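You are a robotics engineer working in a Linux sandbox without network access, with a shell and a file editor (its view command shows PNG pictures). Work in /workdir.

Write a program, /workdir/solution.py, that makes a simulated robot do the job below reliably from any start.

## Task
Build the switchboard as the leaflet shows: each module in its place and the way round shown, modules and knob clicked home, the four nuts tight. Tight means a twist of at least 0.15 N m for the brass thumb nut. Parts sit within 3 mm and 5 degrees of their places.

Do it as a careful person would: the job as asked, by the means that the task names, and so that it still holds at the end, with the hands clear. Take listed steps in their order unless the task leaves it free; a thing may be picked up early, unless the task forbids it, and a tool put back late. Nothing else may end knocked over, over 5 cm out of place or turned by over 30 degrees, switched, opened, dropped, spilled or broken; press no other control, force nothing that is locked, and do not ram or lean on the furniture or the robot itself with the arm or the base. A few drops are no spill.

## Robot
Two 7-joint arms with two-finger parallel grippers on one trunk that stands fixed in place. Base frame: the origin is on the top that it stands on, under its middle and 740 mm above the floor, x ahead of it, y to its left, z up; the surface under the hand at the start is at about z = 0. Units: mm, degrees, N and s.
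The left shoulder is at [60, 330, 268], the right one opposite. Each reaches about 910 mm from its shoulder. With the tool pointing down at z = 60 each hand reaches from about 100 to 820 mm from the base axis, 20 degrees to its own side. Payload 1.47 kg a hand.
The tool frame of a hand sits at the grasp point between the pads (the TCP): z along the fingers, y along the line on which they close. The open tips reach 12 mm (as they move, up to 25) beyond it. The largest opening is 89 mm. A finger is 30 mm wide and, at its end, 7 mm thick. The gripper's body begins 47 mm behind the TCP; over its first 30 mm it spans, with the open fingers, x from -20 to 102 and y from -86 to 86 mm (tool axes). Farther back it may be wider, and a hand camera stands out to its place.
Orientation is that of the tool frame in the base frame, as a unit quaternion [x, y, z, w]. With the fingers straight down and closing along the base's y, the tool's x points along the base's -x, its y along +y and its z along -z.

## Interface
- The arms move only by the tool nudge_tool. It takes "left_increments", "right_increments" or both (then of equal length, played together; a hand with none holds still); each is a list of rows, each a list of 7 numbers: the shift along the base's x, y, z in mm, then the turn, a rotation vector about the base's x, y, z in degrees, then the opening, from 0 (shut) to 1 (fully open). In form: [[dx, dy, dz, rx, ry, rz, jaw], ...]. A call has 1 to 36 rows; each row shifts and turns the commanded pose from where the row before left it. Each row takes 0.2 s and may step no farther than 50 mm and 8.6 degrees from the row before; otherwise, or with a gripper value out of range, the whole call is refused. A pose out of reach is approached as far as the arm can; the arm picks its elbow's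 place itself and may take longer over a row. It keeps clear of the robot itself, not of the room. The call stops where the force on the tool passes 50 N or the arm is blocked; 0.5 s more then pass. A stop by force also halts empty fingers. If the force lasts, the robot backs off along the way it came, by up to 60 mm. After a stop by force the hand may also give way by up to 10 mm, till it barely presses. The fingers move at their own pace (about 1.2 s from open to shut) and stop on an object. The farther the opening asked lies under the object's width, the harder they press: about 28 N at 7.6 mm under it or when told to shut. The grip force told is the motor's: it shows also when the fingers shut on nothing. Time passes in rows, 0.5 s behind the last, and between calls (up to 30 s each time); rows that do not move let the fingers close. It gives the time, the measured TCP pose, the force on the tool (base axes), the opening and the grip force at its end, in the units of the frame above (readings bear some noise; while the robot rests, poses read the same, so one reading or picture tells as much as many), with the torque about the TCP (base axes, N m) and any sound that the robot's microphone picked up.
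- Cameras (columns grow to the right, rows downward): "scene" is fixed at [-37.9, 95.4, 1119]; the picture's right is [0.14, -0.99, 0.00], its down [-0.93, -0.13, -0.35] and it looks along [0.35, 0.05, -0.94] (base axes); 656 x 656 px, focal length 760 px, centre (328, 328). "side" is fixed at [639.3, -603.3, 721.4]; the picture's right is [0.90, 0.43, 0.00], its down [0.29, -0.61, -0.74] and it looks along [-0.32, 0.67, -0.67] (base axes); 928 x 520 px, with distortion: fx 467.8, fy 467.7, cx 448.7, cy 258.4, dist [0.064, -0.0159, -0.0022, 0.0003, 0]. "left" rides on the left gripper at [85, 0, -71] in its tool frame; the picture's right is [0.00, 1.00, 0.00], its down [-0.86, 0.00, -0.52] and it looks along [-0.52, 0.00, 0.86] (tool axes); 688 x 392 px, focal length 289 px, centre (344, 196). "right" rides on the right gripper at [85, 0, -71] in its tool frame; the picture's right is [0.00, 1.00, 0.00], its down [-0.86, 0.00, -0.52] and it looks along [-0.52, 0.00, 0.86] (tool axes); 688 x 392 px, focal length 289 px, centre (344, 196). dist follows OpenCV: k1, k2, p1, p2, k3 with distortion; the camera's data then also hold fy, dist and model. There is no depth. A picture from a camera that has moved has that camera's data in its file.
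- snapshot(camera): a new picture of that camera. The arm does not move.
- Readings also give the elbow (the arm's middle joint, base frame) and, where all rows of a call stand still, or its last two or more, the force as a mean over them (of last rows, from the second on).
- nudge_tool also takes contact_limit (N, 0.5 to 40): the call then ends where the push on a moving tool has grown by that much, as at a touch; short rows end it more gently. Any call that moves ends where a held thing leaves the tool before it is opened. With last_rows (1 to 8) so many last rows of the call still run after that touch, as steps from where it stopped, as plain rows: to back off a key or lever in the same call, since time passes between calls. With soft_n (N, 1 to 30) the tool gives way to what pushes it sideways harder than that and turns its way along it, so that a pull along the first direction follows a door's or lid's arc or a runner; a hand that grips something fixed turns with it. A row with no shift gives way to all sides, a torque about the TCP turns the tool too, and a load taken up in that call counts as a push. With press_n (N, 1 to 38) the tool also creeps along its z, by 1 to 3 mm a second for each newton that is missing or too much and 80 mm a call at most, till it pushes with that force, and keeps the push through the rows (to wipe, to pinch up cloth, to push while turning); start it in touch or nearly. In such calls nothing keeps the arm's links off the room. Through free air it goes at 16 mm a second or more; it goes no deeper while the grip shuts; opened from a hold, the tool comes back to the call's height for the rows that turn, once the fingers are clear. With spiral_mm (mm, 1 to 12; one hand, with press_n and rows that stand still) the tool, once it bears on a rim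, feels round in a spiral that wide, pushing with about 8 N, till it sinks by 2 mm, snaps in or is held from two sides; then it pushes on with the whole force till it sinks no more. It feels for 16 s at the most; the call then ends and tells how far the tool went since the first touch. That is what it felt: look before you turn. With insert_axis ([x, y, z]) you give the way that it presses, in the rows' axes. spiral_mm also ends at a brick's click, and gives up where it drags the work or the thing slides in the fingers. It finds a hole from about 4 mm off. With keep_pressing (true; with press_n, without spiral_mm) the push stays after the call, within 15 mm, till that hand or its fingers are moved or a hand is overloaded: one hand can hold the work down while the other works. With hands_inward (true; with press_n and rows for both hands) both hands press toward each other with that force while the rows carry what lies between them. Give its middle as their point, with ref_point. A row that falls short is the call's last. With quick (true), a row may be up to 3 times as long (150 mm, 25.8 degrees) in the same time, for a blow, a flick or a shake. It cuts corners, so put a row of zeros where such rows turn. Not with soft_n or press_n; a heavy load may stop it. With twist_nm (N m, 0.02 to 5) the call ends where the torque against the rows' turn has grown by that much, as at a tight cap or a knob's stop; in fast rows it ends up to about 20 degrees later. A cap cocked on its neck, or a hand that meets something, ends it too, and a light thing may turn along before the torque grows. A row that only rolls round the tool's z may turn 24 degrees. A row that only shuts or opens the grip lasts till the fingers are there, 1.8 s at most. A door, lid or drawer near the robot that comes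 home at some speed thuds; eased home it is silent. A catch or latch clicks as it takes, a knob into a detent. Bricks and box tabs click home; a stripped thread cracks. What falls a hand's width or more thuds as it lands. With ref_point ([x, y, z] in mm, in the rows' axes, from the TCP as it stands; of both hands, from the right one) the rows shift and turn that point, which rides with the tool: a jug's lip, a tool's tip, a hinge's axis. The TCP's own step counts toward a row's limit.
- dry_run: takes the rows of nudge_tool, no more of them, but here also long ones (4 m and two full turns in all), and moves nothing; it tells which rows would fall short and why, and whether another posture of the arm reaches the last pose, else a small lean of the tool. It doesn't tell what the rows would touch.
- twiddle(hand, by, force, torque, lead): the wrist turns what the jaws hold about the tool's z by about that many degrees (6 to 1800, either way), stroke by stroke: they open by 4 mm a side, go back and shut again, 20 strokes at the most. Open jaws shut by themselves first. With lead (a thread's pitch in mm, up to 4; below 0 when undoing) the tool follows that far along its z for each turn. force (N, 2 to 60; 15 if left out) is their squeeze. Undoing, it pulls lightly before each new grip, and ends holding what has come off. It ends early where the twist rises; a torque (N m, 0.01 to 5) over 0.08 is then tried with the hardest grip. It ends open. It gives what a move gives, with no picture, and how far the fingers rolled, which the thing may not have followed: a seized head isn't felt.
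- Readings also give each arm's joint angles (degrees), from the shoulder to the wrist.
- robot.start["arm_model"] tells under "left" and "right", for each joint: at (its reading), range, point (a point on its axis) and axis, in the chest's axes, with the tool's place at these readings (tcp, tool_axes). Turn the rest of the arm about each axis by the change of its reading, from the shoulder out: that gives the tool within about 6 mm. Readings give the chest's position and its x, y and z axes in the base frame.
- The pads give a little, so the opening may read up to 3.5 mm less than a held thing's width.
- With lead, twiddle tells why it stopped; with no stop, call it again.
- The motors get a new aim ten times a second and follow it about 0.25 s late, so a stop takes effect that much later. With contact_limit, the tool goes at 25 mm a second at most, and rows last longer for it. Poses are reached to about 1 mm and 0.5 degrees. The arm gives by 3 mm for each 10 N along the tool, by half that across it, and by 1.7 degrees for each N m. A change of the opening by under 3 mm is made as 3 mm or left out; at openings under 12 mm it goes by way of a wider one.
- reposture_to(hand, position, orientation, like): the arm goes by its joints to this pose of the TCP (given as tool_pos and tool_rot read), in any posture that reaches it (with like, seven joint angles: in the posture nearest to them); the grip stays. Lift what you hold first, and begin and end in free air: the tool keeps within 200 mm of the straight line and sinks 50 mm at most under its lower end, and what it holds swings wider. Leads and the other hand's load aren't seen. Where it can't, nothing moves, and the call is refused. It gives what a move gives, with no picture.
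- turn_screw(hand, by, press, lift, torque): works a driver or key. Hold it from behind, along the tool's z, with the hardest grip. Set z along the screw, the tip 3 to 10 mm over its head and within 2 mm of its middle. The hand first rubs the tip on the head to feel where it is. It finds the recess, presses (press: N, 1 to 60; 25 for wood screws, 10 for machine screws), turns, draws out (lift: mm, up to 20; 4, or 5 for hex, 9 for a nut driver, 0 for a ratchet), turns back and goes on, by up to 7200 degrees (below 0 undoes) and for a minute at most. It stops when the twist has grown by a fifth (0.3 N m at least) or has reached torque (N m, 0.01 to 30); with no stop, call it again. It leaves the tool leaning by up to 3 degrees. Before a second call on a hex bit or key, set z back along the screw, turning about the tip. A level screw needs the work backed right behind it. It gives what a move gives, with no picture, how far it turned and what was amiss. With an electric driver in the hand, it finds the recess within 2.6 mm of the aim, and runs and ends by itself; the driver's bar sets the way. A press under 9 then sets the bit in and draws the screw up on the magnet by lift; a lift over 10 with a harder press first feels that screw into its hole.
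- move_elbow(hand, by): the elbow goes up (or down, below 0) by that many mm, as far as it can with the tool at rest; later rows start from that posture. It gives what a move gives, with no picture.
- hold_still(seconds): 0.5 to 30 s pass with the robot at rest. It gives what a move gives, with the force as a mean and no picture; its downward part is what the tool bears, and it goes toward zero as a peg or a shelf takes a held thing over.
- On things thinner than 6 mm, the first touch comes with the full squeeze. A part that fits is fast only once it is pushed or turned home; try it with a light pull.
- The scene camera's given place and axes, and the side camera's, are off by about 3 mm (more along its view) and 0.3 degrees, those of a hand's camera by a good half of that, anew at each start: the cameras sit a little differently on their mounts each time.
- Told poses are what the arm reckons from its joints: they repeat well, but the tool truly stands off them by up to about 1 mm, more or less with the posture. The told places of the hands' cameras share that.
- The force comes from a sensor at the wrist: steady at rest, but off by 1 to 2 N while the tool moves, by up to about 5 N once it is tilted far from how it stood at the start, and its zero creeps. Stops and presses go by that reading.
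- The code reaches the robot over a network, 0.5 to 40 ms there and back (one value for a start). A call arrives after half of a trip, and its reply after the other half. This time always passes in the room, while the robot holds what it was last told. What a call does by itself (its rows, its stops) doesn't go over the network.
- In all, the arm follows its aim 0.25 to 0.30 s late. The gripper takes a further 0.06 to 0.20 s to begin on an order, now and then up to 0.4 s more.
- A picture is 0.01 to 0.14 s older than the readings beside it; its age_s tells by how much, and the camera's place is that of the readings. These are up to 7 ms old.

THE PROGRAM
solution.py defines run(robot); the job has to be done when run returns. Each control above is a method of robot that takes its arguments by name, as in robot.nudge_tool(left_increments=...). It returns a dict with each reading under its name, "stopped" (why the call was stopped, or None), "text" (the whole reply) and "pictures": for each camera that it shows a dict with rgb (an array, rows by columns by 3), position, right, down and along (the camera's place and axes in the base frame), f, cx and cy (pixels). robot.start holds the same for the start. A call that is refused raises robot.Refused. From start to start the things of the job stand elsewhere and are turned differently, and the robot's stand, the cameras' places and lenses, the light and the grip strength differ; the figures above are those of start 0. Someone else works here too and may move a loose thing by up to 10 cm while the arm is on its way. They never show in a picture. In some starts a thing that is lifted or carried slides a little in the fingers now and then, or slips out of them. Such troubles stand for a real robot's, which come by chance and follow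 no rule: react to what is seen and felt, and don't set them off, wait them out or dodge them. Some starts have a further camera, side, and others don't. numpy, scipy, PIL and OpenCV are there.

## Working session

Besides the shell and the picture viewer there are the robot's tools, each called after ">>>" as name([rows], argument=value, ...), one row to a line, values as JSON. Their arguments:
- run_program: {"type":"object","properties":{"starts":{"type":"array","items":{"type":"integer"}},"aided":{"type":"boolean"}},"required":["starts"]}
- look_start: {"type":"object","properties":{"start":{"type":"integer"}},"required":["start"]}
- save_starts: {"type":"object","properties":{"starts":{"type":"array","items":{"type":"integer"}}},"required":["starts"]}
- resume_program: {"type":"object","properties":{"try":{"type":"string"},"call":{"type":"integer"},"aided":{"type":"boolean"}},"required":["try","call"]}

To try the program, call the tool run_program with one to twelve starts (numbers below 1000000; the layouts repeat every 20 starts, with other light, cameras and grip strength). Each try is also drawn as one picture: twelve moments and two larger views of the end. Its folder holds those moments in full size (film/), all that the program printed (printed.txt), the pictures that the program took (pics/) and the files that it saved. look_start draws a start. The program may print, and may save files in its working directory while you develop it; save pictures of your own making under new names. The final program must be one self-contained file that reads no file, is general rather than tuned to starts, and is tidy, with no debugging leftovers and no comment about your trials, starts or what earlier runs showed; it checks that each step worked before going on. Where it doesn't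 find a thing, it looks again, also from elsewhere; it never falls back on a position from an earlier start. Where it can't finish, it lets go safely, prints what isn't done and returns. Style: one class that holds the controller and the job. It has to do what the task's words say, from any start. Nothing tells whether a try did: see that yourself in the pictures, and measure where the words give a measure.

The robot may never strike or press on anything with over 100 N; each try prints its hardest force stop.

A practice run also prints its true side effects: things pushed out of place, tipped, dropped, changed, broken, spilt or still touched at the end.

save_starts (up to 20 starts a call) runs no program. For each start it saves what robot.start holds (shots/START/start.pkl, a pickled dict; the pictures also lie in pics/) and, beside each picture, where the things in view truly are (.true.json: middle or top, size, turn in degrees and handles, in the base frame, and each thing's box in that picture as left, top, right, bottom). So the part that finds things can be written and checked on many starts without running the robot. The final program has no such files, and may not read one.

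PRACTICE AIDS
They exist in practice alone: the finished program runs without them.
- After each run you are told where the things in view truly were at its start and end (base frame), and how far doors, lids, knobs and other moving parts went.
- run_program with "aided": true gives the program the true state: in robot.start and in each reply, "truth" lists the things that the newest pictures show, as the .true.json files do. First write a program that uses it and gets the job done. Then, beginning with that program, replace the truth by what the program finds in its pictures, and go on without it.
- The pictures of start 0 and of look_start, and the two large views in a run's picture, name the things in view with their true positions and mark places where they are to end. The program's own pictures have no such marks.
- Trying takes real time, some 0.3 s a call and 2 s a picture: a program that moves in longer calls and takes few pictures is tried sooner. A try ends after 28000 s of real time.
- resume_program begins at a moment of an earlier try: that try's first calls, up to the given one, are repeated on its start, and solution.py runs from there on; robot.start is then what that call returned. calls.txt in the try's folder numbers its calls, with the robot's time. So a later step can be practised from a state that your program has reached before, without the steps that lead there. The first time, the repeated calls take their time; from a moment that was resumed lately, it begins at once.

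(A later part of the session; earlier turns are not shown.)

```bash
cd /workdir; cat src/a_head.py src/e3_job.py
```

```text
"""Builds the modular switchboard that the leaflet shows, with two arms and their hand cameras.

Lengths are mm, angles degrees, poses 4 x 4 matrices in the base frame. A part's own frame has its
origin under its middle, z out of its face and y toward the top of the leaflet's view from above.
"""
from contextlib import suppress
from functools import lru_cache
from heapq import heappop, heappush
from itertools import count, cycle, product
from types import SimpleNamespace as Record

import cv2
import numpy as np
from scipy.spatial import ConvexHull
from scipy.spatial.transform import Rotation

HANDS = ("left", "right")
UP = np.array([0.0, 0.0, 1.0])
FULL_OPENING = 89.0
DOWNWARD = np.diag([-1.0, 1.0, -1.0, 1.0])
CAMERA_PLACE = np.array([85.0, 0.0, -71.0])
CAMERA_LEAN = 31.07
HOVER = 80.0
ELBOW_ROOM = 45.0
LINK_RADIUS = 62.0
# The shifts and turns that are open to a thing which lies flat, and to one which lies anyhow.
FLAT, ANYHOW = np.array([1, 1, 0, 0, 0, 1]), np.ones(6)

BOX_TOP, GRID_TOP, COVER_TOP, STUD_TOP, STRIP_TOP = 40.0, 46.0, 51.0, 66.0, 14.0
BODY_HEIGHT, CAP_TOP, KNOB_TOP, NUT_TOP = 18.0, 28.0, 16.0, 22.0
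PLATE = (250.0, 170.0)
STUDS = ((-110, 68), (110, -68), (110, 68), (-110, -68))
WIDE = ("charger", "fan", "socket")
NARROW = ("lamp", "breaker", "rocker")
ROUND = ("knob", "nut")
PLATES = ("grid", "cover")
# The leaflet's steps 3 to 5: each module with the middle of its slot on the grid.
SLOTS = (("charger", 0, -37), ("fan", 0, 37), ("socket", -45, -37), ("socket", 45, -37),
         ("lamp", -56.25, 37), ("breaker", -78.75, 37),
         ("rocker", -33.75, 37), ("rocker", 33.75, 37), ("rocker", 56.25, 37),
         ("rocker", 78.75, 37), ("rocker", -78.75, -37), ("rocker", 78.75, -37))
# The leaflet's steps 2 to 8: each part with its place on the box.
STEPS = (("grid", 0, 0, BOX_TOP), *((*slot, GRID_TOP - BODY_HEIGHT) for slot in SLOTS),
         ("knob", 0, 37, GRID_TOP - BODY_HEIGHT + CAP_TOP), ("cover", 0, 0, GRID_TOP),
         *(("nut", *stud, COVER_TOP) for stud in STUDS))
# For each kind: how far above its seat the hand lowers it, from where on it is surely on its way in,
# the most force for that, and how far the fingers then open.
INSERTION = {"grid": (-2, 2.5, 12, 46), "cover": (14, 16, 8, 36), "knob": (1, 8, 19, 35), "nut": (2, 9, 4, 31),
             **dict.fromkeys(WIDE + NARROW, (6.5, 14.5, 14, 54))}
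STOCK = {"charger": 1, "fan": 1, "socket": 2, "lamp": 1, "breaker": 1, "rocker": 6, "knob": 1, "nut": 4}

# How each material differs from the green mat around it, as the mean and the spread of three
# logarithms: red against blue, green against both, and brightness.
COLOURS = {"black": ((0.06, -0.12, -0.9), (0.08, 0.07, 0.5)), "white": ((0.11, -0.15, 0.6), (0.045, 0.04, 0.4)),
           "grey": ((0.0, -0.15, 0.1), (0.04, 0.04, 0.35)), "blue": ((-0.52, -0.13, 0.05), (0.13, 0.05, 0.45)),
           "red": ((1.0, -0.44, -0.4), (0.38, 0.15, 0.5)), "orange": ((1.3, -0.05, -0.3), (0.35, 0.1, 0.5)),
           "brass": ((1.2, 0.15, 0.0), (0.35, 0.15, 0.7)), "wood": ((0.6, -0.16, -0.35), (0.18, 0.07, 0.55)),
           "beige": ((0.34, -0.1, 0.7), (0.07, 0.04, 0.3))}
MATERIALS = tuple(COLOURS)


# ---------------------------------------------------------------- poses

def pose(place=(0, 0, 0), yaw=0.0, pitch=0.0, roll=0.0):
    (sy, sp, sr), (cy, cp, cr) = (f(np.radians([yaw, pitch, roll])) for f in (np.sin, np.cos))
    return np.array([[cy * cp, cy * sp * sr - sy * cr, cy * sp * cr + sy * sr, place[0]],
                     [sy * cp, sy * sp * sr + cy * cr, sy * sp * cr - cy * sr, place[1]],
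                     [-sp, cp * sr, cp * cr, place[2]], [0, 0, 0, 1]])


def tool_pose(place, yaw=0.0, pitch=0.0, roll=0.0):
    """A hand's pose; with all angles zero it points down and its camera is toward the robot."""
    return pose(place, yaw, pitch, roll) @ DOWNWARD


def camera_at(place, yaw, lean=0.0):
    """A hand's pose in which its camera is at a place and looks down, or by lean more toward the fingers."""
    tool = tool_pose((0, 0, 0), yaw, CAMERA_LEAN - lean)
    return shifted(tool, place - apply(tool, CAMERA_PLACE))


def tool_numbers(tool):
    """The place, yaw, pitch and roll that give this pose in tool_pose."""
    m = tool @ DOWNWARD
    angles = np.arctan2(m[1, 0], m[0, 0]), -np.arcsin(np.clip(m[2, 0], -1, 1)), np.arctan2(m[2, 1], m[2, 2])
    return np.r_[tool[:3, 3], np.degrees(angles)]


def inverse(frame):
    result = np.eye(4)
    result[:3, :3] = frame[:3, :3].T
    result[:3, 3] = -frame[:3, :3].T @ frame[:3, 3]
    return result


def apply(frame, points):
    return np.asarray(points, float) @ frame[:3, :3].T + frame[:3, 3]


def shifted(frame, by):
    result = frame.copy()
    result[:3, 3] += by
    return result


def turned(frame, angle, about):
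    """The pose turned about the upright through a point."""
    return pose(about, angle) @ shifted(frame, -np.asarray(about))


def upright(frame):
    """The pose of a thing that stands on the table, nearest to this one."""
    return pose(frame[:3, 3] * (1, 1, 0), heading(frame[:, 0]))


def small_move(step):
    """The pose made of a shift and a rotation vector."""
    result = pose(step[:3])
    result[:3, :3] = Rotation.from_rotvec(step[3:], degrees=True).as_matrix()
    return result


def stepped(frames, steps, middle):
    """Each of the poses after each of the steps: a shift, and a rotation vector about the thing's middle."""
    result = np.repeat(frames[:, None], len(steps), 1)
    result[..., :3, :3] = Rotation.from_rotvec(steps[:, 3:], degrees=True).as_matrix() @ result[..., :3, :3]
    result[..., :3, 3] += steps[:, :3] + (frames[:, None, :3, :3] - result[..., :3, :3]) @ middle
    return result


def difference(start, end):
    """The shift and rotation vector, in the base's axes, that lead from one pose to another."""
    turn = Rotation.from_matrix(end[:3, :3] @ start[:3, :3].T).as_rotvec(degrees=True)
    return np.r_[end[:3, 3] - start[:3, 3], turn]


def lattice(reach, spacing):
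    """Level offsets in a square pattern, out to this distance."""
    steps = np.arange(-reach, reach + 1, spacing)
    offsets = np.array(list(product(steps, steps, [0.0])))
    return offsets[norm(offsets) < 1.2 * reach]


def heading(vector):
    return np.degrees(np.arctan2(vector[1], vector[0]))


def wrap(angle):
    return (angle + 180) % 360 - 180


def norm(vectors):
    return np.linalg.norm(vectors, axis=-1)


def unit(vectors):
    return vectors / (norm(vectors)[..., None] + 1e-12)


    # ------------------------------------------------------------ planning

    def resting_places(self, part, reserved):
        """For each way that a part can rest, the poses in which it can be set down, each with its extra cost."""
        obstacles = self.obstacles(self.hand, [part]) + [footprint(frame) for frame in reserved]
        if part.kind in PLATES:
            frames = [nearest_like("cover", stand, part.frame) @ pose(shift * (0.6, 1, 0)) for stand in self.stands
                      for shift in lattice(50, 25) if norm(stand[:3, 3] - part.frame[:3, 3]) < 100]
            return [(pose(), [(frame, 0) for frame in frames if clearance(rim(frame, 30), obstacles) > 10])]
        spots = np.array(list(product(range(180, 660, 20), np.arange(*self.table[:, 1], 20)[4:-3], [0])))
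        spots = np.vstack([centre(part) * (1, 1, 0), spots])
        room = np.min([distance(solid, spots + UP * 12) for solid in obstacles], axis=0)
        detour = norm(spots - centre(part)) + norm(spots - centre(self.board))
        costs, chosen = (detour - detour.min()) / 1200 + (80 - room).clip(0) / 150, []
        for i in np.argsort(costs):
            if room[i] > ELBOW_ROOM and len(chosen) < 24 and all(norm(spots[i] - spots[j]) > 55 for j in chosen):
                chosen.append(i)
        return [(rest, [option for frames in placed(rest, spots[chosen], range(0, 360, 30)) for option in zip(frames, costs[chosen])])
                for rest in rests_of(part.kind) if chosen]

    def grasp_effort(self, step, kind, obstacles):
        """How hard it is to have the hand at a step's place, with the part held as the step has it."""
        tool = step.frame @ step.grasp.tool
        raised = off_the_table(tool, step.grasp.width)
        slack = 5 if kind in PLATES else 12 if step.stage == "put" and (kind in ROUND or step.frame[2, 2] < 0.9) else 0.5
        if raised[2, 3] - tool[2, 3] > slack:
            return np.inf
        effort = self.effort(step.hand, raised, step.grasp.opening, obstacles) + abs(tool[2, 1])
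        if kind == "nut" and step.stage == "fit" and effort < np.inf:
            effort += 150 / (self.free_roll(step.hand, tool, obstacles) + 1e-9) - 1
        return effort

    def steps_after(self, step, kind, goals, places):
        """The steps that can follow one, each with its extra cost and the least number of moves still left."""
        if step.stage == "put":
            for hand, grasp in product(HANDS, grasps_of(kind)):
                if is_workable(step.frame @ grasp.tool):
                    left = 1 if grasp.fits else 2 + int(grasp.tool[2, 2] > -0.45) + int(grasp.tool[2, 2] > 0.9)
                    yield Record(stage="pick", hand=hand, grasp=grasp, frame=step.frame), grasp.cost + 0.1 * (hand != step.hand), left
            return
        for goal in goals if step.grasp.fits else ():
            yield Record(stage="fit", hand=step.hand, grasp=step.grasp, frame=goal), 1, 0
        rolled = pose(yaw=-step.grasp.side * (kind in ROUND))
        for rest, options in places:
            extra, left = 1 + 0.2 * (not is_usual(kind, rest)), 1 + int(rest[2, 2] < 0.9) + int(rest[2, 2] < -0.5)
            for frame, detour in options if is_workable(rest @ rolled @ step.grasp.tool) else ():
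                yield Record(stage="put", hand=step.hand, grasp=step.grasp, frame=frame @ rolled), extra + detour, left

    def plan(self, part, seat, reserved=()):
        """The first of the easiest moves that take a part to its seat, or None.

        The search goes best first over picks and puts, and works out a step's effort only when its turn comes.
        With reserved, the poses that the board is to go through, the first move puts the part out of their way.
        """
        turns = (0, 180) if part.kind == "grid" else like_turns(part.kind)
        goals = [[self.board.frame, *reserved][-1] @ seat @ pose(yaw=turn) for turn in turns]
        obstacles = {(hand, last): self.obstacles(hand, [part, self.board] if last else [part])
                     for hand, last in product(HANDS, (False, True))}
        places, order, reached, known = self.resting_places(part, reserved), count(), set(), {}

        def effort(step):
            key = step.stage, step.hand, step.grasp.opening, ((step.frame @ step.grasp.tool).round(2) + 0).tobytes()
            if key not in known:
                known[key] = self.grasp_effort(step, part.kind, obstacles[step.hand, step.stage == "fit"])
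            return known[key]

        easiest = min(effort(Record(stage="fit", hand=hand, grasp=grasp, frame=goal))
                      for hand, grasp, goal in product(HANDS, grasps_of(part.kind), goals) if grasp.fits)
        queue = [(0, -1, Record(stage="put", hand=self.hand, frame=part.frame, cost=0, weighed=True, first=None))]
        while queue and easiest < np.inf and len(known) < 8000:
            rank, _, step = heappop(queue)
            state = (step.hand, id(step.grasp), not step.first) if step.stage == "pick" else (step.stage, step.frame.tobytes(), not reached)
            if state in reached:
                continue
            if not step.weighed:
                step.cost, step.weighed = step.cost + effort(step), True
                if step.cost < np.inf:
                    heappush(queue, (rank + effort(step) - 0.2, next(order), step))
                continue
            if step.stage == "fit":
                return Record(part=part, whole_cost=step.cost, **vars(step.first or step))
            for new, extra, left in self.steps_after(step, part.kind, goals if step.first or not reserved else [], places):
                new.cost, new.weighed = step.cost + extra, False
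                new.first = step.first or (step if reached and step.stage == "put" else None)
                heappush(queue, (new.cost + (1.3 * left + easiest if left else 0) + 0.2, next(order), new))
            reached.add(state)
        return None

    def free_roll(self, hand, tool, obstacles):
        """How far the hand can roll clockwise from this pose, up to one stroke."""
        arm, joints = self.arms[hand], posture(self.arms[hand], tool)
        for angle in range(15, 151, 15):
            rolled = joints + np.eye(7)[6] * arm.sense * angle
            if strain(arm, rolled) == np.inf or self.room(hand, rolled, 35, obstacles) < 0:
                return angle - 15
        return 150

    def next_move(self, kind, seat):
        """The move to make with a part of this kind, if any: a fallen one comes first, then the easiest to fit."""
        parts, moves, goal = self.seek(kind), [], (self.board.frame @ seat)[:3, 3]
        parts.sort(key=lambda part: (part is not self.fallen, part.frame[2, 2] < 0.9, norm(centre(part) - goal)))
        for part in parts:
            if move := self.plan(part, seat):
                if part is self.fallen or move.whole_cost < (1.8 if part.frame[2, 2] > 0.9 else 2.8):
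                    return move
                moves.append(move)
        return min(moves, key=lambda move: move.whole_cost, default=None)

    def pinches(self, part):
        """Ways to get a part between the fingers from all sides, whether or not its faces suit them; easiest first."""
        points, options = apply(part.frame, shape_of(part.kind).corners) - centre(part), []
        for hand in HANDS:
            obstacles = self.obstacles(hand, [part])
            for yaw, lean, aside in product(range(0, 360, 15), (0, -15, -30, 30), (0, -12, 12)):
                tips = tool_pose(centre(part) - UP * 4, yaw, lean)
                across = points @ tips[:3, 1]
                opening = round(np.ptp(across)) + 8
                tool = off_the_table(tips @ pose((aside, across.min() + np.ptp(across) / 2, -tip_reach(opening))), opening)
                cost = self.effort(hand, tool, opening, obstacles) + abs(aside) / 20 + abs(lean) / 40 + opening / 100
                options.append(Record(hand=hand, tool=tool, opening=opening, cost=cost))
        return sorted((pinch for pinch in options if pinch.cost < np.inf), key=lambda pinch: pinch.cost)

    def way_out(self, part):
        """A pinch, and the level shift with it that takes a hemmed-in part farthest into the open."""
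        points, feet = apply(part.frame, shape_of(part.kind).corners), np.array([arm.foot for arm in self.arms.values()])
        for pinch in self.pinches(part)[:12] if part.kind in STOCK else ():
            obstacles = self.obstacles(pinch.hand, [part])
            for shift in sorted(lattice(105, 35), key=lambda shift: norm(shift) / 20 - min(
< truncated lines 288-342 >
...0:
                options.append(Record(part=self.board, hand=hand, grasp=grasp, cost=cost))
        if not options:
            raise RuntimeError("there is no way to slide the board")
        self.slide(min(options, key=lambda option: option.cost), course)

    # ------------------------------------------------------------ taking, carrying and setting down

    def take_hold(self, move):
        """Looks at a thing from above and grips it, if it still lies as the move has it; returns its pose in the hand."""
        part, grasp, kind, planned = move.part, move.grasp, move.part.kind, move.part.frame
        name = "board" if part is self.board else kind
        self.use(move.hand)
        self.failures.append((self.hand, planned @ grasp.tool))
        if self.arm.opening != grasp.opening:
            self.set_fingers(grasp.opening)
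        self.travel(shifted(planned @ grasp.tool, UP * HOVER))
        if not self.confirms(part):
            self.forget(part)
            raise RuntimeError(f"the {name} wasn't seen where it lay")
        frame = nearest_like(kind, part.frame, planned)
        if part.kind != kind or norm(difference(planned, frame)) > 10:
            self.failures.pop()
            raise RuntimeError(f"the {name} lies otherwise than it seemed")
        tool = off_the_table(frame @ grasp.tool, grasp.width)
        joints = posture(self.arm, tool)
        if joints is None or self.room(self.hand, joints, grasp.opening, self.obstacles(self.hand, [part])) < -1.5:
            raise RuntimeError(f"there is no room to take the {name}")
        self.nudge(shifted(tool, UP * 40))
        if self.nudge(tool, stride=5, contact_limit=6):
            raise RuntimeError(f"the fingers met something at the {name}")
        self.set_fingers(0)
        if abs(self.reading("width") - grasp.width) > 2.5:
            self.set_fingers(grasp.opening)
            raise RuntimeError(f"the fingers didn't close on the {name}")
        self.failures.pop()
        return inverse(tool) @ frame

    def lift(self, part, grasp, grip):
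        self.held = Record(kind=part.kind, grasp=grasp, grip=grip, origin=self.arm.aim @ grip)
        self.forget(part)
        self.rise(HOVER)

    def pick(self, move):
        self.lift(move.part, move.grasp, self.take_hold(move))

    def slide(self, move, course):
        """Grips the board or a plate, and draws it through these poses without lifting it."""
        grip = self.take_hold(move)
        for frame in course:
            if self.nudge(frame @ inverse(grip), stride=6, contact_limit=14):
                break
        move.part.frame = shifted(upright(self.tool() @ grip), UP * course[-1][2, 3])
        self.let_go(move.grasp.opening)
        self.rise(HOVER)
        self.confirms(move.part)

    def lift_out(self, part):
        """Pinches a part that no proper grasp can take, and puts it where there is more room."""
        pinch, shift = self.way_out(part)
        self.use(pinch.hand)
        self.failures.append((self.hand, pinch.tool))
        self.set_fingers(pinch.opening)
        self.travel(shifted(pinch.tool, UP * HOVER))
        place = centre(part)
        if not self.confirms(part) or norm(centre(part) - place) > 4 or self.nudge(pinch.tool, stride=5, contact_limit=6):
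            self.forget(part)
            raise RuntimeError(f"the {part.kind} couldn't be pinched")
        self.set_fingers(0)
        self.lift(part, Record(width=self.reading("width"), opening=pinch.opening), inverse(pinch.tool) @ part.frame)
        self.travel(shifted(self.arm.aim, shift))
        self.release_at(shifted(pinch.tool, shift), shifted(part.frame, shift))

    def carry_over(self, place, on_board):
        """Brings the held thing above a place on the table or the board; returns the tool's pose down there."""
        def goal():
            return (self.board.frame @ place if on_board else place) @ inverse(self.held.grip)

        height = HOVER + 10 * (self.held.kind in PLATES) - place[2, 3] if on_board else HOVER
        for _ in range(4):
            self.travel(shifted(goal(), UP * height))
            if not on_board:
                self.look()
            elif not self.confirms(self.board):
                raise RuntimeError("the board wasn't seen where it stood")
            if norm(difference(self.arm.aim, shifted(goal(), UP * height))) < 8:
                self.nudge(shifted(goal(), UP * height))
                self.tare = np.array(self.reading("contact_force"))
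                return goal()
        raise RuntimeError(f"the {self.held.kind} didn't come to rest over its place")

    def set_down(self, frame):
        held, tool = self.held, self.carry_over(frame, False)
        if clearance(apply(frame, shape_of(held.kind).corners), [bounding_block(t.kind, t.frame) for t in self.loose]) < 2:
            raise RuntimeError(f"the place for the {held.kind} is taken")
        self.release_at(tool, frame)

    def release_at(self, tool, frame):
        held = self.held
        self.nudge(shifted(off_the_table(tool, held.grasp.width), UP * 30), contact_limit=8)
        self.nudge(off_the_table(shifted(tool, UP * -2), held.grasp.width), stride=4, contact_limit=3)
        self.let_go(held.grasp.opening)
        self.loose.append(Record(kind=held.kind, frame=frame, quality=0.5, seen_from=HOVER))
        self.rise(HOVER)

    def get_clear(self):
        """Lifts the hand over everything; what it still holds goes back where it came from, or else straight down."""
        if self.tool()[2, 3] < 105:
            self.nudge(shifted(self.tool(), UP * (135 - self.tool()[2, 3])))
        if self.held:
            with suppress(RuntimeError, self.robot.Refused):
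                self.travel(shifted(self.held.origin @ inverse(self.held.grip), UP * HOVER))
        if self.held:
            frame = self.tool() @ self.held.grip
            drop = UP * (self.held.origin[2, 3] - frame[2, 3])
            self.release_at(shifted(self.tool(), drop), shifted(frame, drop))

    # ------------------------------------------------------------ fitting the parts

    def height_over(self, goal):
        return self.tool()[2, 3] - goal[2, 3]

    def bear_down(self, goal, above, most):
        """Pushes down in small steps, until low enough, a snap or this force.

        The hand gives way sideways, and draws in toward its arm's foot as the arm bends outward under the load.
        """
        inward = unit((self.arm.foot - goal[:3, 3])[:2])
        for _ in range(45):
            push = self.force()
            if self.snapped or push[2] > most or self.height_over(goal) < above:
                break
            down = 2 if 8 < push[2] < 30 else 1.2
            aside = (0.11 * push[:2]).clip(-1.2, 1.2) + 0.2 * down * inward * (push[2] > 5)
            self.nudge(shifted(self.arm.aim, [*aside, -down]))

    def insert(self, place):
        """Lowers the held part into its place on the board, feeling for the way in if need be, and lets it go."""
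        kind, goal = self.held.kind, self.carry_over(place, True)
        above, engaged, most, opening = INSERTION[kind]
        touched = self.nudge(shifted(goal, UP * above), stride=4, contact_limit=6 if kind in PLATES else 3.5)
        self.follow_board()
        if touched:
            self.bear_down(goal, above + 0.7, most)
        if self.height_over(goal) > engaged:
            self.nudge(self.tool())
            self.rows(np.zeros(6), 5, press_n=max(most, 9), spiral_mm=3, insert_axis=[0, 0, -1])
            self.arm.aim = self.tool()
            self.follow_board()
        if self.height_over(goal) > engaged:
            raise RuntimeError(f"the {kind} didn't go into its place")
        self.lost_at = goal[:3, 3]
        self.let_go(opening)

    def reach_for(self, kind, place):
        """Brings a hand over a part that sits in its place, and round it if it is a nut."""
        frame = self.board.frame @ place
        steps = [Record(stage="fit", hand=hand, grasp=grasp, frame=frame)
                 for hand, grasp in product(HANDS, grasps_of(kind)) if grasp.fits]
        step = min(steps, key=lambda step: self.grasp_effort(step, kind, self.obstacles(step.hand, [self.board])))
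        self.use(step.hand)
        self.set_fingers(step.grasp.opening)
        self.travel(shifted(frame @ step.grasp.tool, UP * 50))
        if kind == "nut":
            self.nudge(shifted(frame @ step.grasp.tool, UP * 4), stride=4, contact_limit=4)

    def touch(self, point, opening):
        """Lifts the fingers off a part and feels down onto a point of it; returns the tool's pose if it is home."""
        self.rise(24)
        self.set_fingers(opening)
        home = tool_pose(point + UP * tip_reach(opening), tool_numbers(self.arm.aim)[3])
        self.nudge(shifted(home, UP * 19))
        self.tare = np.array(self.reading("contact_force"))
        if not self.nudge(shifted(home, UP * -5), stride=4, contact_limit=3) or self.height_over(home) > 16:
            raise RuntimeError("the part isn't felt in its place")
        return home

    def press_on(self, kind, seat, along):
        """Presses a module or the knob with the fingertips, astride what stands out of its face; says if it is low enough."""
        top = {"knob": KNOB_TOP, "rocker": 30.5}.get(kind, CAP_TOP)
        beside = [x - seat[0, 3] for other, x, y, _ in set(STEPS) - set(self.to_do) if other in NARROW and y == seat[1, 3]]
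        aside = -4 * sum(np.sign(gap) for gap in beside if abs(gap) < 25)
        home = self.touch(apply(self.board.frame @ seat, (aside, along, top)), {"fan": 20, "lamp": 22, "breaker": 33}.get(kind, 0))
        unloaded = self.arm.aim
        self.bear_down(home, -3, 41)
        height = self.height_over(home)
        self.nudge(unloaded)
        return height < 2

    def click_home(self, kind, seat):
        return any(self.press_on(kind, seat, along) and self.snapped for along in (0, 3, -3))

    def lay_flat(self, kind, seat):
        """Feels whether a plate has slid all the way down its studs, and helps it if it hasn't."""
        for _ in range(3):
            home = self.touch(apply(self.board.frame, (0, 0, GRID_TOP if kind == "grid" else COVER_TOP)), 0)
            if self.height_over(home) < 1.8:
                return True
            self.rows(np.zeros(6), 5, press_n=12, spiral_mm=2)
            self.arm.aim = self.tool()
        return False

    def screw_down(self, kind, seat):
        """Turns the nut between the fingers until it is tight, and feels whether it is down on the cover."""
        start = self.arm.aim
        stroke = max(30, self.free_roll(self.hand, start, self.obstacles(self.hand, [self.board])))
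        for _ in range(3300 // stroke):
            tight = "rose to the torque" in self.command("twiddle", hand=self.hand, by=stroke, lead=0.8, torque=0.2)
            self.arm.aim, self.arm.opening = self.tool(), 31
            if tight:
                self.set_fingers(36)
                return self.height_over(self.touch(apply(self.board.frame @ seat, UP * NUT_TOP), 0)) < 2
            back = wrap(tool_numbers(start)[3] - tool_numbers(self.arm.aim)[3])
            self.rows([0, 0, 0, *(self.arm.aim[:3, 2] * -back)], int(abs(back) / 22) + 1)
            self.arm.aim = self.tool()
        return False

    # ------------------------------------------------------------ the job

    def do_step(self, kind, seat):
        """Makes one move toward fitting a part of this kind, and says whether it is fitted."""
        if self.board.seen_from == np.inf:
            return self.find_board()
        if (place := self.dropped_in(kind, seat)) is not None:
            self.reach_for(kind, place)
        elif course := self.board_course():
            return self.slide_board(course)
        elif not (move := self.next_move(kind, seat)):
            return self.lift_out(self.parts(kind)[0])
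        elif move.stage == "put" and kind in PLATES:
            return self.slide(move, [move.frame])
        else:
            place = pose(seat[:3, 3], round(heading((inverse(self.board.frame) @ move.frame)[:, 0]) / 30) * 30)
            self.pick(move)
            if move.stage == "put":
                return self.set_down(move.frame)
            self.insert(place)
        if not (self.lay_flat if kind in PLATES else self.screw_down if kind == "nut" else self.click_home)(kind, seat):
            self.doubts += 1
            if self.doubts < 3:
                raise RuntimeError(f"the {kind} didn't go home")
            self.faults.append(f"a {kind} isn't home")
        if kind == "grid":
            self.board.frame = self.board.frame @ shifted(place, -place[:3, 3])
        self.board.kind, self.snapped, self.doubts = max(self.board.kind, STEPS.index(self.to_do.pop(0)) + 1), False, 0
        return True

    def check_modules(self):
        """Puts modules that a jolt has thrown out back on the list; if there are any, presses the others home again."""
        views = list(self.look_round(self.board.frame[:3, 3], 260))
        fitted = [step for step in STEPS[1:] if step not in self.to_do]
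        gone = [(kind, *place) for kind, *place in fitted if not shows_module(views, kind, self.board.frame @ pose(place))]
        self.to_do, self.jolted = sorted(self.to_do + gone, key=STEPS.index), False
        for kind, *place in (step for step in fitted if gone and step not in gone):
            self.reach_for(kind, pose(place))
            if not any(self.press_on(kind, pose(place), along) for along in (0, 3, -3)):
                self.faults.append(f"a {kind} was jolted and isn't home")
            self.snapped = False
            self.get_clear()
        return True

    def persist(self, action, *arguments):
        """Repeats an action, each time with the hand free and clear, until it says that it is done."""
        self.failures = []
        for _ in range(24):
            try:
                self.get_clear()
                if action(*arguments):
                    return True
            except (RuntimeError, self.robot.Refused) as setback:
                print(f"Trying again: {setback}.")
        return False

    def build(self):
        if not self.persist(self.survey, cycle((300, 350, 270))):
            self.faults.append("the box and the plates weren't found, so nothing is fitted")
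        while self.board and self.to_do:
            kind, *place = self.to_do[0]
            if not self.persist(self.do_step, kind, pose(place)):
                self.faults.append(f"the {kind} and the parts after it aren't fitted")
                break
            if self.jolted and 1 < self.board.kind <= len(SLOTS) + 1:
                self.persist(self.check_modules)
        for finish in (self.get_clear, self.park):
            with suppress(RuntimeError, self.robot.Refused):
                finish()
        print("Not done: " + "; ".join(self.faults) + "." if self.faults else "The switchboard is built.")


def run(robot):
    Switchboard(robot).build()
```

```bash
cd /workdir; sed -n 122,195p src/e3_job.py
```

```text
        return sorted((pinch for pinch in options if pinch.cost < np.inf), key=lambda pinch: pinch.cost)

    def way_out(self, part):
        """A pinch, and the level shift with it that takes a hemmed-in part farthest into the open."""
        points, feet = apply(part.frame, shape_of(part.kind).corners), np.array([arm.foot for arm in self.arms.values()])
        for pinch in self.pinches(part)[:12] if part.kind in STOCK else ():
            obstacles = self.obstacles(pinch.hand, [part])
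            for shift in sorted(lattice(105, 35), key=lambda shift: norm(shift) / 20 - min(
                    clearance(points + shift, obstacles, 50), norm(centre(part) + shift - feet).min() - 200)):
                if norm(shift) and self.effort(pinch.hand, shifted(pinch.tool, shift), pinch.opening, obstacles) < np.inf:
                    return pinch, shift
        raise RuntimeError(f"there is no way to take the {part.kind} to its place")

    # ------------------------------------------------------------ getting the board into reach

    def spare_reach(self, board):
        """By how much the places still to be filled are farther from the arms' feet and the mast than is needed."""
        places = apply(board, [(x, y, 0) for _, x, y, _ in self.to_do])
        return (norm(places[:, None] - [*(arm.foot for arm in self.arms.values()), (0, 0, 0)]) - (225, 225, 175)).min()

    def in_the_way(self, course):
        """The small parts that the board would crowd in going through these poses."""
        parts = [thing for thing in self.loose if thing.kind in STOCK]
        before, *after = (distance(footprint(frame), np.reshape([centre(part) for part in parts], (-1, 3)))
                          for frame in (self.board.frame, *course))
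        return [part for part, crowded in zip(parts, np.min(after, 0) < np.minimum(before, ELBOW_ROOM) - 3) if crowded]

    def board_course(self):
        """The poses through which to slide the board into reach, with the least way and the least to clear.

        A board that has been put down on top of something goes back to where it last stood level.
        """
        if self.board.frame[2, 2] < np.cos(np.radians(2)):
            back = difference(upright(self.board.frame), self.level_board)
            return [*stepped(self.board.frame[None], np.outer((1 / 3, 2 / 3, 1), back), np.zeros(3))[0], self.level_board]
        self.board.frame = self.level_board = upright(self.board.frame)
        if self.spare_reach(self.board.frame) > -10:
            return None
        fixed = self.obstacles(self.hand, [self.board, *(thing for thing in self.loose if thing.kind in STOCK)])
        steps = np.array([[*shift, 0, 0, turn] for shift in lattice(160, 8) for turn in range(-45, 46, 9)])
        costs = np.maximum(norm(steps[:, :3]) / 50, np.abs(steps[:, 5]) / 30) + norm(steps) / 200
        courses = np.stack([stepped(self.board.frame[None], steps * share, np.zeros(3))[0] for share in (1 / 3, 2 / 3, 1)], 1)
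        best, least = None, np.inf
        for cost, course in ((costs[i], courses[i]) for i in np.argsort(costs)):
            if cost < least and self.spare_reach(course[-1]) > 0:
                cost += sum(1 if part.frame[2, 2] > 0.9 else 0.3 for part in self.in_the_way(course))
                if cost < least and min(clearance(rim(frame, 15), fixed) for frame in course) > 8:
                    best, least = list(course), cost
        return best

    def slide_board(self, course):
        """Sets one part out of the board's way or, if there is none, slides the board along its course."""
        for part in self.in_the_way(course):
            if move := self.plan(part, next(pose(place) for kind, *place in STEPS if kind == part.kind), course):
                self.pick(move)
                return self.set_down(move.frame)
        if self.in_the_way(course):
            raise RuntimeError("there is no way to make room for the board")
        options = []
        for hand, grasp in product(HANDS, grasps_of(self.board.kind)):
            tools, obstacles = [frame @ grasp.tool for frame in (self.board.frame, *course)], self.obstacles(hand, [self.board])
            cost = max(self.effort(hand, tool, grasp.opening, obstacles) for tool in tools) + grasp.cost + 0.1 * (hand != self.hand)
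            if cost < np.inf and np.ptp([posture(self.arms[hand], tool)[6] for tool in tools]) < 120:
                options.append(Record(part=self.board, hand=hand, grasp=grasp, cost=cost))
        if not options:
            raise RuntimeError("there is no way to slide the board")
        self.slide(min(options, key=lambda option: option.cost), course)

    # ------------------------------------------------------------ taking, carrying and setting down

    def take_hold(self, move):
        """Looks at a thing from above and grips it, if it still lies as the move has it; returns its pose in the hand."""
        part, grasp, kind, planned = move.part, move.grasp, move.part.kind, move.part.frame
        name = "board" if part is self.board else kind
```

```bash
cd /workdir; cat src/e1_moves.py; cat dev/spy.py
```

```text
# ---------------------------------------------------------------- the controller

class Switchboard:
    """Drives both arms, one at a time, and builds the switchboard.

    A step that goes wrong raises RuntimeError; the hand is then freed and the step is begun anew.
    """

    def __init__(self, robot):
        self.robot, self.readings = robot, robot.start
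        self.arms = {hand: arm_model(robot.start, hand) for hand in HANDS}
        self.table = np.array([[np.inf] * 2, [-np.inf] * 2])
        for hand, arm in self.arms.items():
            self.hand, self.arm, picture = hand, arm, robot.start["pictures"][hand]
            arm.aim, arm.opening, arm.idle = self.tool(), FULL_OPENING, self.joints()
            arm.mount, arm.hue = np.eye(4), mat_colour(make_view(picture, np.eye(4)))
            self.measure_table(self.view(picture, []))
        self.board, self.leaflet, self.loose, self.stands = None, None, [], []
        self.held, self.fallen, self.lost_at = None, None, np.array([400.0, 0, 0])
        self.tare, self.snapped, self.level_board = np.zeros(3), False, None
        self.to_do, self.jolted, self.doubts, self.failures, self.faults = list(STEPS), False, 0, [], []

    # ------------------------------------------------------------ readings and plain moves

    def reading(self, name):
        return self.readings[f"{self.hand}_{name}"]

    def tool(self):
        frame = pose(self.reading("tool_pos"))
        frame[:3, :3] = Rotation.from_quat(self.reading("tool_rot")).as_matrix()
        return frame

    def joints(self):
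        return np.array(self.reading("joint angles"))

    def force(self):
        return np.array(self.reading("contact_force")) - self.tare

    def command(self, control, **arguments):
        """Calls one of the robot's controls, and returns why it stopped early, if it did."""
        self.readings = getattr(self.robot, control)(**arguments)
        self.snapped |= "snap" in str(self.readings.get("heard"))
        self.jolted |= "thud" in str(self.readings.get("heard"))
        stopped = self.readings["stopped"] or ""
        if stopped:
            self.arm.aim = self.tool()
        if self.held and ("left the tool" in stopped or self.reading("width") < self.held.grasp.width / 2):
            kind, self.held, self.lost_at = self.held.kind, None, self.tool()[:3, 3]
            raise RuntimeError(f"the {kind} slipped out of the fingers")
        return stopped

    def rows(self, step, count, **options):
        row = [*(np.asarray(step) / count).tolist(), self.arm.opening / FULL_OPENING]
        return self.command("nudge_tool", **{f"{self.hand}_increments": [row] * count}, **options)

    def nudge(self, goal, stride=25, **options):
        """Moves the tool straight to a pose close by."""
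        step, self.arm.aim = difference(self.arm.aim, goal), goal
        count = int(np.clip(np.ceil(max(norm(step[:3]) / stride, norm(step[3:]) / 7)), 1, 36))
        return self.rows(step, count, **options)

    def rise(self, by):
        return self.nudge(shifted(self.arm.aim, UP * by))

    def set_fingers(self, opening):
        self.arm.opening = opening
        self.rows(np.zeros(6), 1)

    def let_go(self, opening):
        """Takes the load off the hand and opens it."""
        self.nudge(self.tool())
        self.held = None
        self.set_fingers(opening)

    # ------------------------------------------------------------ keeping clear

    def robot_blocks(self, hand):
        """The camera mast, and the other arm where it stands idle."""
        other = self.arms[HANDS[hand == HANDS[0]]]
        line, tool = links(other, other.idle), forward(other, other.idle)[0]
        return [block(pose((8, 0, 68)), (132, 112, 136), 45), column((-10, 10), 45, 0, 1100), column(other.foot, 75, 0, 190),
                column(other.foot, 125, 190, 400), *link_blocks(line), block(tool @ pose((25, 0, -75)), (160, 172, 190), 50)]

    def obstacles(self, hand, without=()):
        """The robot, the walls behind the table and at its left end, and everything on it."""
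        far, left = self.table[1]
        solids = self.robot_blocks(hand) + [block(pose((far + 100, 0, 400)), (200, 3000, 1600)),
                                            block(pose((300, left + 100, 400)), (3000, 200, 1600))]
        if not self.board:
            return solids + [block(pose((400, 0, 0)), (800, 3000, 200))]
        solids.append(block(self.leaflet.frame @ pose(pitch=30) @ pose((60, 0, 155)), (124, 432, 316)))
        return solids + stand_blocks(self.stands) + [bounding_block(thing.kind, thing.frame) for thing in [self.board, *self.loose]
                                                     if not any(thing is other for other in without)]

    def room(self, hand, joints, opening, obstacles, load=None):
        """By how much the fingers, the hand, the arm and a load are clearer than they have to be."""
        arm = self.arms[hand]
        tool, line = forward(arm, joints)[0], links(arm, joints)
        fingers, body = (apply(tool, points) for points in hand_points(round(opening)))
        along = np.vstack([np.linspace(start, end, 6) for start, end in zip(line, line[1:])])[3:]
        own = [column(arm.foot, 85, 0, 190), column(arm.foot, 110, 190, 340)]
        spare = [clearance(fingers, obstacles) - 2.5, clearance(body, obstacles + own) - 7, body[:, 2].min() - 10,
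                 clearance(along, obstacles, LINK_RADIUS + 30) - LINK_RADIUS]
        if load is not None:
            spare.append(clearance(apply(tool, load), [*obstacles, column(arm.foot, 63, 0, 340)]) - 4)
        return min(spare)

    def effort(self, hand, tool, opening, obstacles):
        """How awkward or cramped it is to come down to this pose; infinite where it can't be done."""
        arm, cost = self.arms[hand], 0
        for height, wanted in ((0, 0), (HOVER, 10)):
            joints = posture(arm, shifted(tool, UP * height))
            if strain(arm, joints) == np.inf or (room := self.room(hand, joints, opening, obstacles)) < wanted:
                return np.inf
            cost = max(cost, strain(arm, joints) + max(0, 10 - room) / 20)
        return cost + 0.7 * sum(hand == other and norm(difference(tool, known)) < 25 for other, known in self.failures)

    def stopovers(self, ends):
        """Postures to pass through between two: above either, or in the open with the wrist turned as in either."""
        tools = [shifted(tool, UP * (height - tool[2, 3])) for tool in (forward(self.arm, joints)[0] for joints in ends)
                 for height in (150, 220, 330) if height > tool[2, 3]]
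        stops = [posture(self.arm, tool) for tool in tools]
        for out, bearing, height in product((260, 400, 530), range(-60, 61, 30), (170, 300)):
            middle = posture(self.arm, tool_pose(apply(pose(self.arm.foot, bearing), (out, 0, height)), 180 + bearing))
            stops += [np.r_[middle[:6], joints[6]] for joints in ends]
        return [joints for joints in stops if strain(self.arm, joints) < np.inf]

    def route(self, last, refused):
        """The shortest clear chain of postures that leads to the last; a leg is checked only when its turn comes."""
        obstacles, opening = self.obstacles(self.hand), self.held.grasp.width if self.held else self.arm.opening
        load = surface_points(bounding_block(self.held.kind, self.held.grip), 15) if self.held else None

        def room(joints):
            return self.room(self.hand, joints, opening, obstacles, load) if forward(self.arm, joints)[0][2, 3] > 60 else -np.inf

        def is_clear(i, j):
            least = min(10, *(room(stops[end]) - 2 for end in (i, j)))
            between = np.linspace(stops[i], stops[j], int(joint_span(stops[i], stops[j]) / 2.5) + 2)
            return (not any(np.allclose((stops[i], stops[j]), leg, atol=2) for leg in refused)
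                    and all(room(joints) >= least for joints in np.random.default_rng(0).permutation(between)))

        stops = [self.joints(), last]
        if is_clear(0, 1):
            return [last]
        stops += [joints for joints in self.stopovers(stops) if room(joints) > 12]
        lengths = joint_span(np.array(stops)[:, None], stops) + 25 * (1 - np.eye(len(stops)))
        queue, chains = [(0, 0, 0, 0)], {}
        while queue and 1 not in chains:
            _, gone, i, j = heappop(queue)
            if j not in chains and (not chains or is_clear(i, j)):
                chains[j] = [*chains.get(i, ()), stops[j]]
                for k, length in enumerate(gone + lengths[j]):
                    heappush(queue, (length + 1.5 * lengths[k, 1], length, j, k))
        return chains.get(1, [])[1:]

    def swing(self, joints):
        """Goes by the joints to a posture; in halves where the robot won't make the whole move at once."""
        goal = forward(self.arm, joints)[0]
        try:
            stopped = self.command("reposture_to", hand=self.hand, position=goal[:3, 3].tolist(), like=joints.tolist(),
                                   orientation=Rotation.from_matrix(goal[:3, :3]).as_quat().tolist())
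        except self.robot.Refused:
            if np.abs(joints - self.joints()).max() < 45:
                raise
            self.swing((self.joints() + joints) / 2)
            return self.swing(joints)
        if stopped:
            raise RuntimeError(f"the {self.hand} arm was stopped on its way")
        self.arm.aim = goal

    def travel(self, goal):
        """Takes the hand through free air to a pose, by the first way that is clear."""
        if norm(difference(self.arm.aim, goal)) < 20:
            self.nudge(goal)
            return
        last, refused = posture(self.arm, goal), []
        while strain(self.arm, last) < np.inf and len(refused) < 5 and (route := self.route(last, refused)):
            try:
                for joints in route:
                    self.swing(joints)
                return
            except self.robot.Refused:
                refused.append((self.joints(), joints))
        raise RuntimeError(f"the {self.hand} hand found no clear way")

    def park(self):
        """Takes the hand up and out to its own side."""
        base, (right, left) = self.arm.foot, self.table[:, 1]
        aside = np.clip(base[1] + 200 * np.sign(base[1]), right, left - 160) - base[1]
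        out = np.array([np.sqrt(250 ** 2 - aside ** 2), aside])
        self.travel(tool_pose((*(base[:2] + out), 450), 180 + heading(out)))
        self.arm.idle = self.joints()

    def use(self, hand):
        if hand != self.hand:
            self.park()
            self.hand, self.arm = hand, self.arms[hand]


# ======== development only
import pickle, time, traceback, os, json
RESUME = None
STOP_AFTER = None
NAMES={'wooden':0,'module':'grid','cover':'cover','rocker':'rocker','five-pin':'socket','trip':'breaker','fan':'fan','pilot':'lamp','charging':'charger','regulator':'knob'}
LOOKS={}
LOG=open('log.txt','w')
def F(a,n=1): return ' '.join(f'{v:.{n}f}' for v in np.ravel(a))
def log(*a): print(*a,file=LOG,flush=True)
class Wrap:
    def __init__(s,r): s.r=r; s.n=0; s.start=r.start; s.Refused=r.Refused; s.truth=r.start.get('truth'); s.clock=0
    def __getattr__(s,name):
        def call(**k):
            try: out=getattr(s.r,name)(**k)
            except s.r.Refused as e:
                s.n+=1; log(f'  #{s.n} {name} REFUSED {e}'); raise
            s.n+=1; s.clock=out.get('clock',s.clock)
            if out.get('truth'): s.truth=out['truth']
            if name=='snapshot': log(f'  #{s.n} snapshot'); return out
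            h=k.get('hand') or ('left' if 'left_increments' in k else 'right')
            T=pose(out[h+'_tool_pos']); T[:3,:3]=Rotation.from_quat(out[h+'_tool_rot']).as_matrix()
            opts={a:b for a,b in k.items() if a not in('hand','position','like','orientation') and 'incr' not in a}
            log(f"  #{s.n} {s.clock:.0f}s {name[:5]} {h[0]} {F(tool_numbers(T))} F {F(out[h+'_contact_force'])} T {F(out[h+'_ft_torque'],2)} w {out[h+'_width']} g {out[h+'_gripper_force']}",
                opts or '', out['stopped'] or '', out.get('heard') or '', out.get('fingers rolled') or '')
            return out
        return call
class Spy(Switchboard):
    def err(s,kind,frame):
        tr=s.robot.truth
        if not tr: return ''
        tr=tr['things'] if isinstance(tr,dict) else tr
        k=0 if isinstance(kind,int) else kind
        P=shape_of(k).corners; c=apply(frame,(P.min(0)+P.max(0))/2)
        ts=[t for t in tr if NAMES.get(t['name'].split()[0])==k]
        if not ts: return 'no truth'
        t=min(ts,key=lambda t:norm(np.array(t['centre'])-c))
        return f"err {F(c-t['centre'])} yaw {wrap(heading(frame[:,0])-t['yaw']):.1f} tilt {t['tilt']}"
    def tell(s,t): log(f"    {t.kind} at {F(tool_numbers(t.frame@DOWNWARD))} q {t.quality:.2f} m {getattr(t,'match',0):.2f} from {t.seen_from:.0f} {s.err(t.kind,t.frame)}")
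    def survey(s,h):
        if RESUME:
            st=pickle.load(open(RESUME,'rb')); vars(s).update({**dict(level_board=None,doubts=0,jolted=True,to_do=list(STEPS[st['board'].kind:])),**st}); s.arm=s.arms[s.hand]; s.arm.aim=s.tool(); return True
        super().survey(h)
        for t in [s.leaflet,s.board]+s.loose: s.tell(t)
        for h,a in s.arms.items(): log('mount',h,F(difference(np.eye(4),a.mount),2))
        log('table',F(s.table)); return True
    def state(s): return {k:v for k,v in vars(s).items() if k not in('robot','readings','arm')}
    def look(s,wanted=None,measure=True):
        before={id(t):t.frame for t in s.loose+[s.board]}; old=list(s.loose)
        LOOKS[s.robot.n+1]=pickle.dumps({**s.state(),'readings':{k:v for k,v in s.readings.items() if k.startswith(HANDS)}})
        try: r=super().look(wanted,measure)
        finally:
            for t in [s.board]+s.loose:
                if before.get(id(t)) is not t.frame: s.tell(t)
            for t in old:
                if all(t is not o for o in s.loose): log('    gone',t.kind,F(t.frame[:3,3]))
            if not measure: log('    close: m',round(s.board.match,2),'seen' if s.board.seen_from<np.inf else 'UNSEEN')
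            elif s.held: log('    grip',F(difference(inverse(s.held.grasp.tool),s.held.grip)),'part z',F(s.held.grip[:3,3]),s.err(s.held.kind,s.tool()@s.held.grip))
        return r
    def do_step(s,kind,seat):
        if STOP_AFTER is not None and s.board.kind>=STOP_AFTER: raise KeyboardInterrupt
        pickle.dump(s.state(),open(f'state_{s.robot.n}.pkl','wb'))
        log(f'STEP {s.board.kind} {kind} after call {s.robot.n} cpu {time.process_time():.0f}')
        try: return super().do_step(kind,seat)
        except Exception as e: log('SETBACK',repr(e)); raise
    def dropped_in(s,k,seat):
        r=super().dropped_in(k,seat)
        if r is not None: log('  DROPPED IN')
        return r
    def inspect(s,k,place):
        log('  inspect',k,F(place,0)); f=s.fallen; super().inspect(k,place)
        if s.fallen is not f: log('  FALLEN'); s.tell(s.fallen)
    def check_modules(s):
        log('  CHECK MODULES'); r=super().check_modules(); log('  to do',[STEPS.index(t) for t in s.to_do]); return r
    def slide_board(s,c):
        log('  slide',F(difference(s.board.frame,c[-1]))); return super().slide_board(c)
    def get_clear(s):
        try: return super().get_clear()
        except Exception as e: log('SETBACK clear',repr(e)); raise
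    def pick(s,m):
        log(f"  move {m.hand} cost {m.whole_cost:.2f} {m.stage} from {F(tool_numbers(m.part.frame@m.grasp.tool),0)} to {F(tool_numbers(m.frame@m.grasp.tool),0)}"); super().pick(m)
def run(robot):
    if RESUME:
        s=Spy.__new__(Spy); s.robot=Wrap(robot); s.readings=robot.start; s.survey(None); s.held=None
    else: s=Spy(Wrap(robot))
    try: s.build()
    except KeyboardInterrupt: pass
    except Exception: print(traceback.format_exc()[-700:]); log(traceback.format_exc())
    pickle.dump(LOOKS,open('looks.pkl','wb'))
    log('END',s.faults,'cpu',time.process_time())
```

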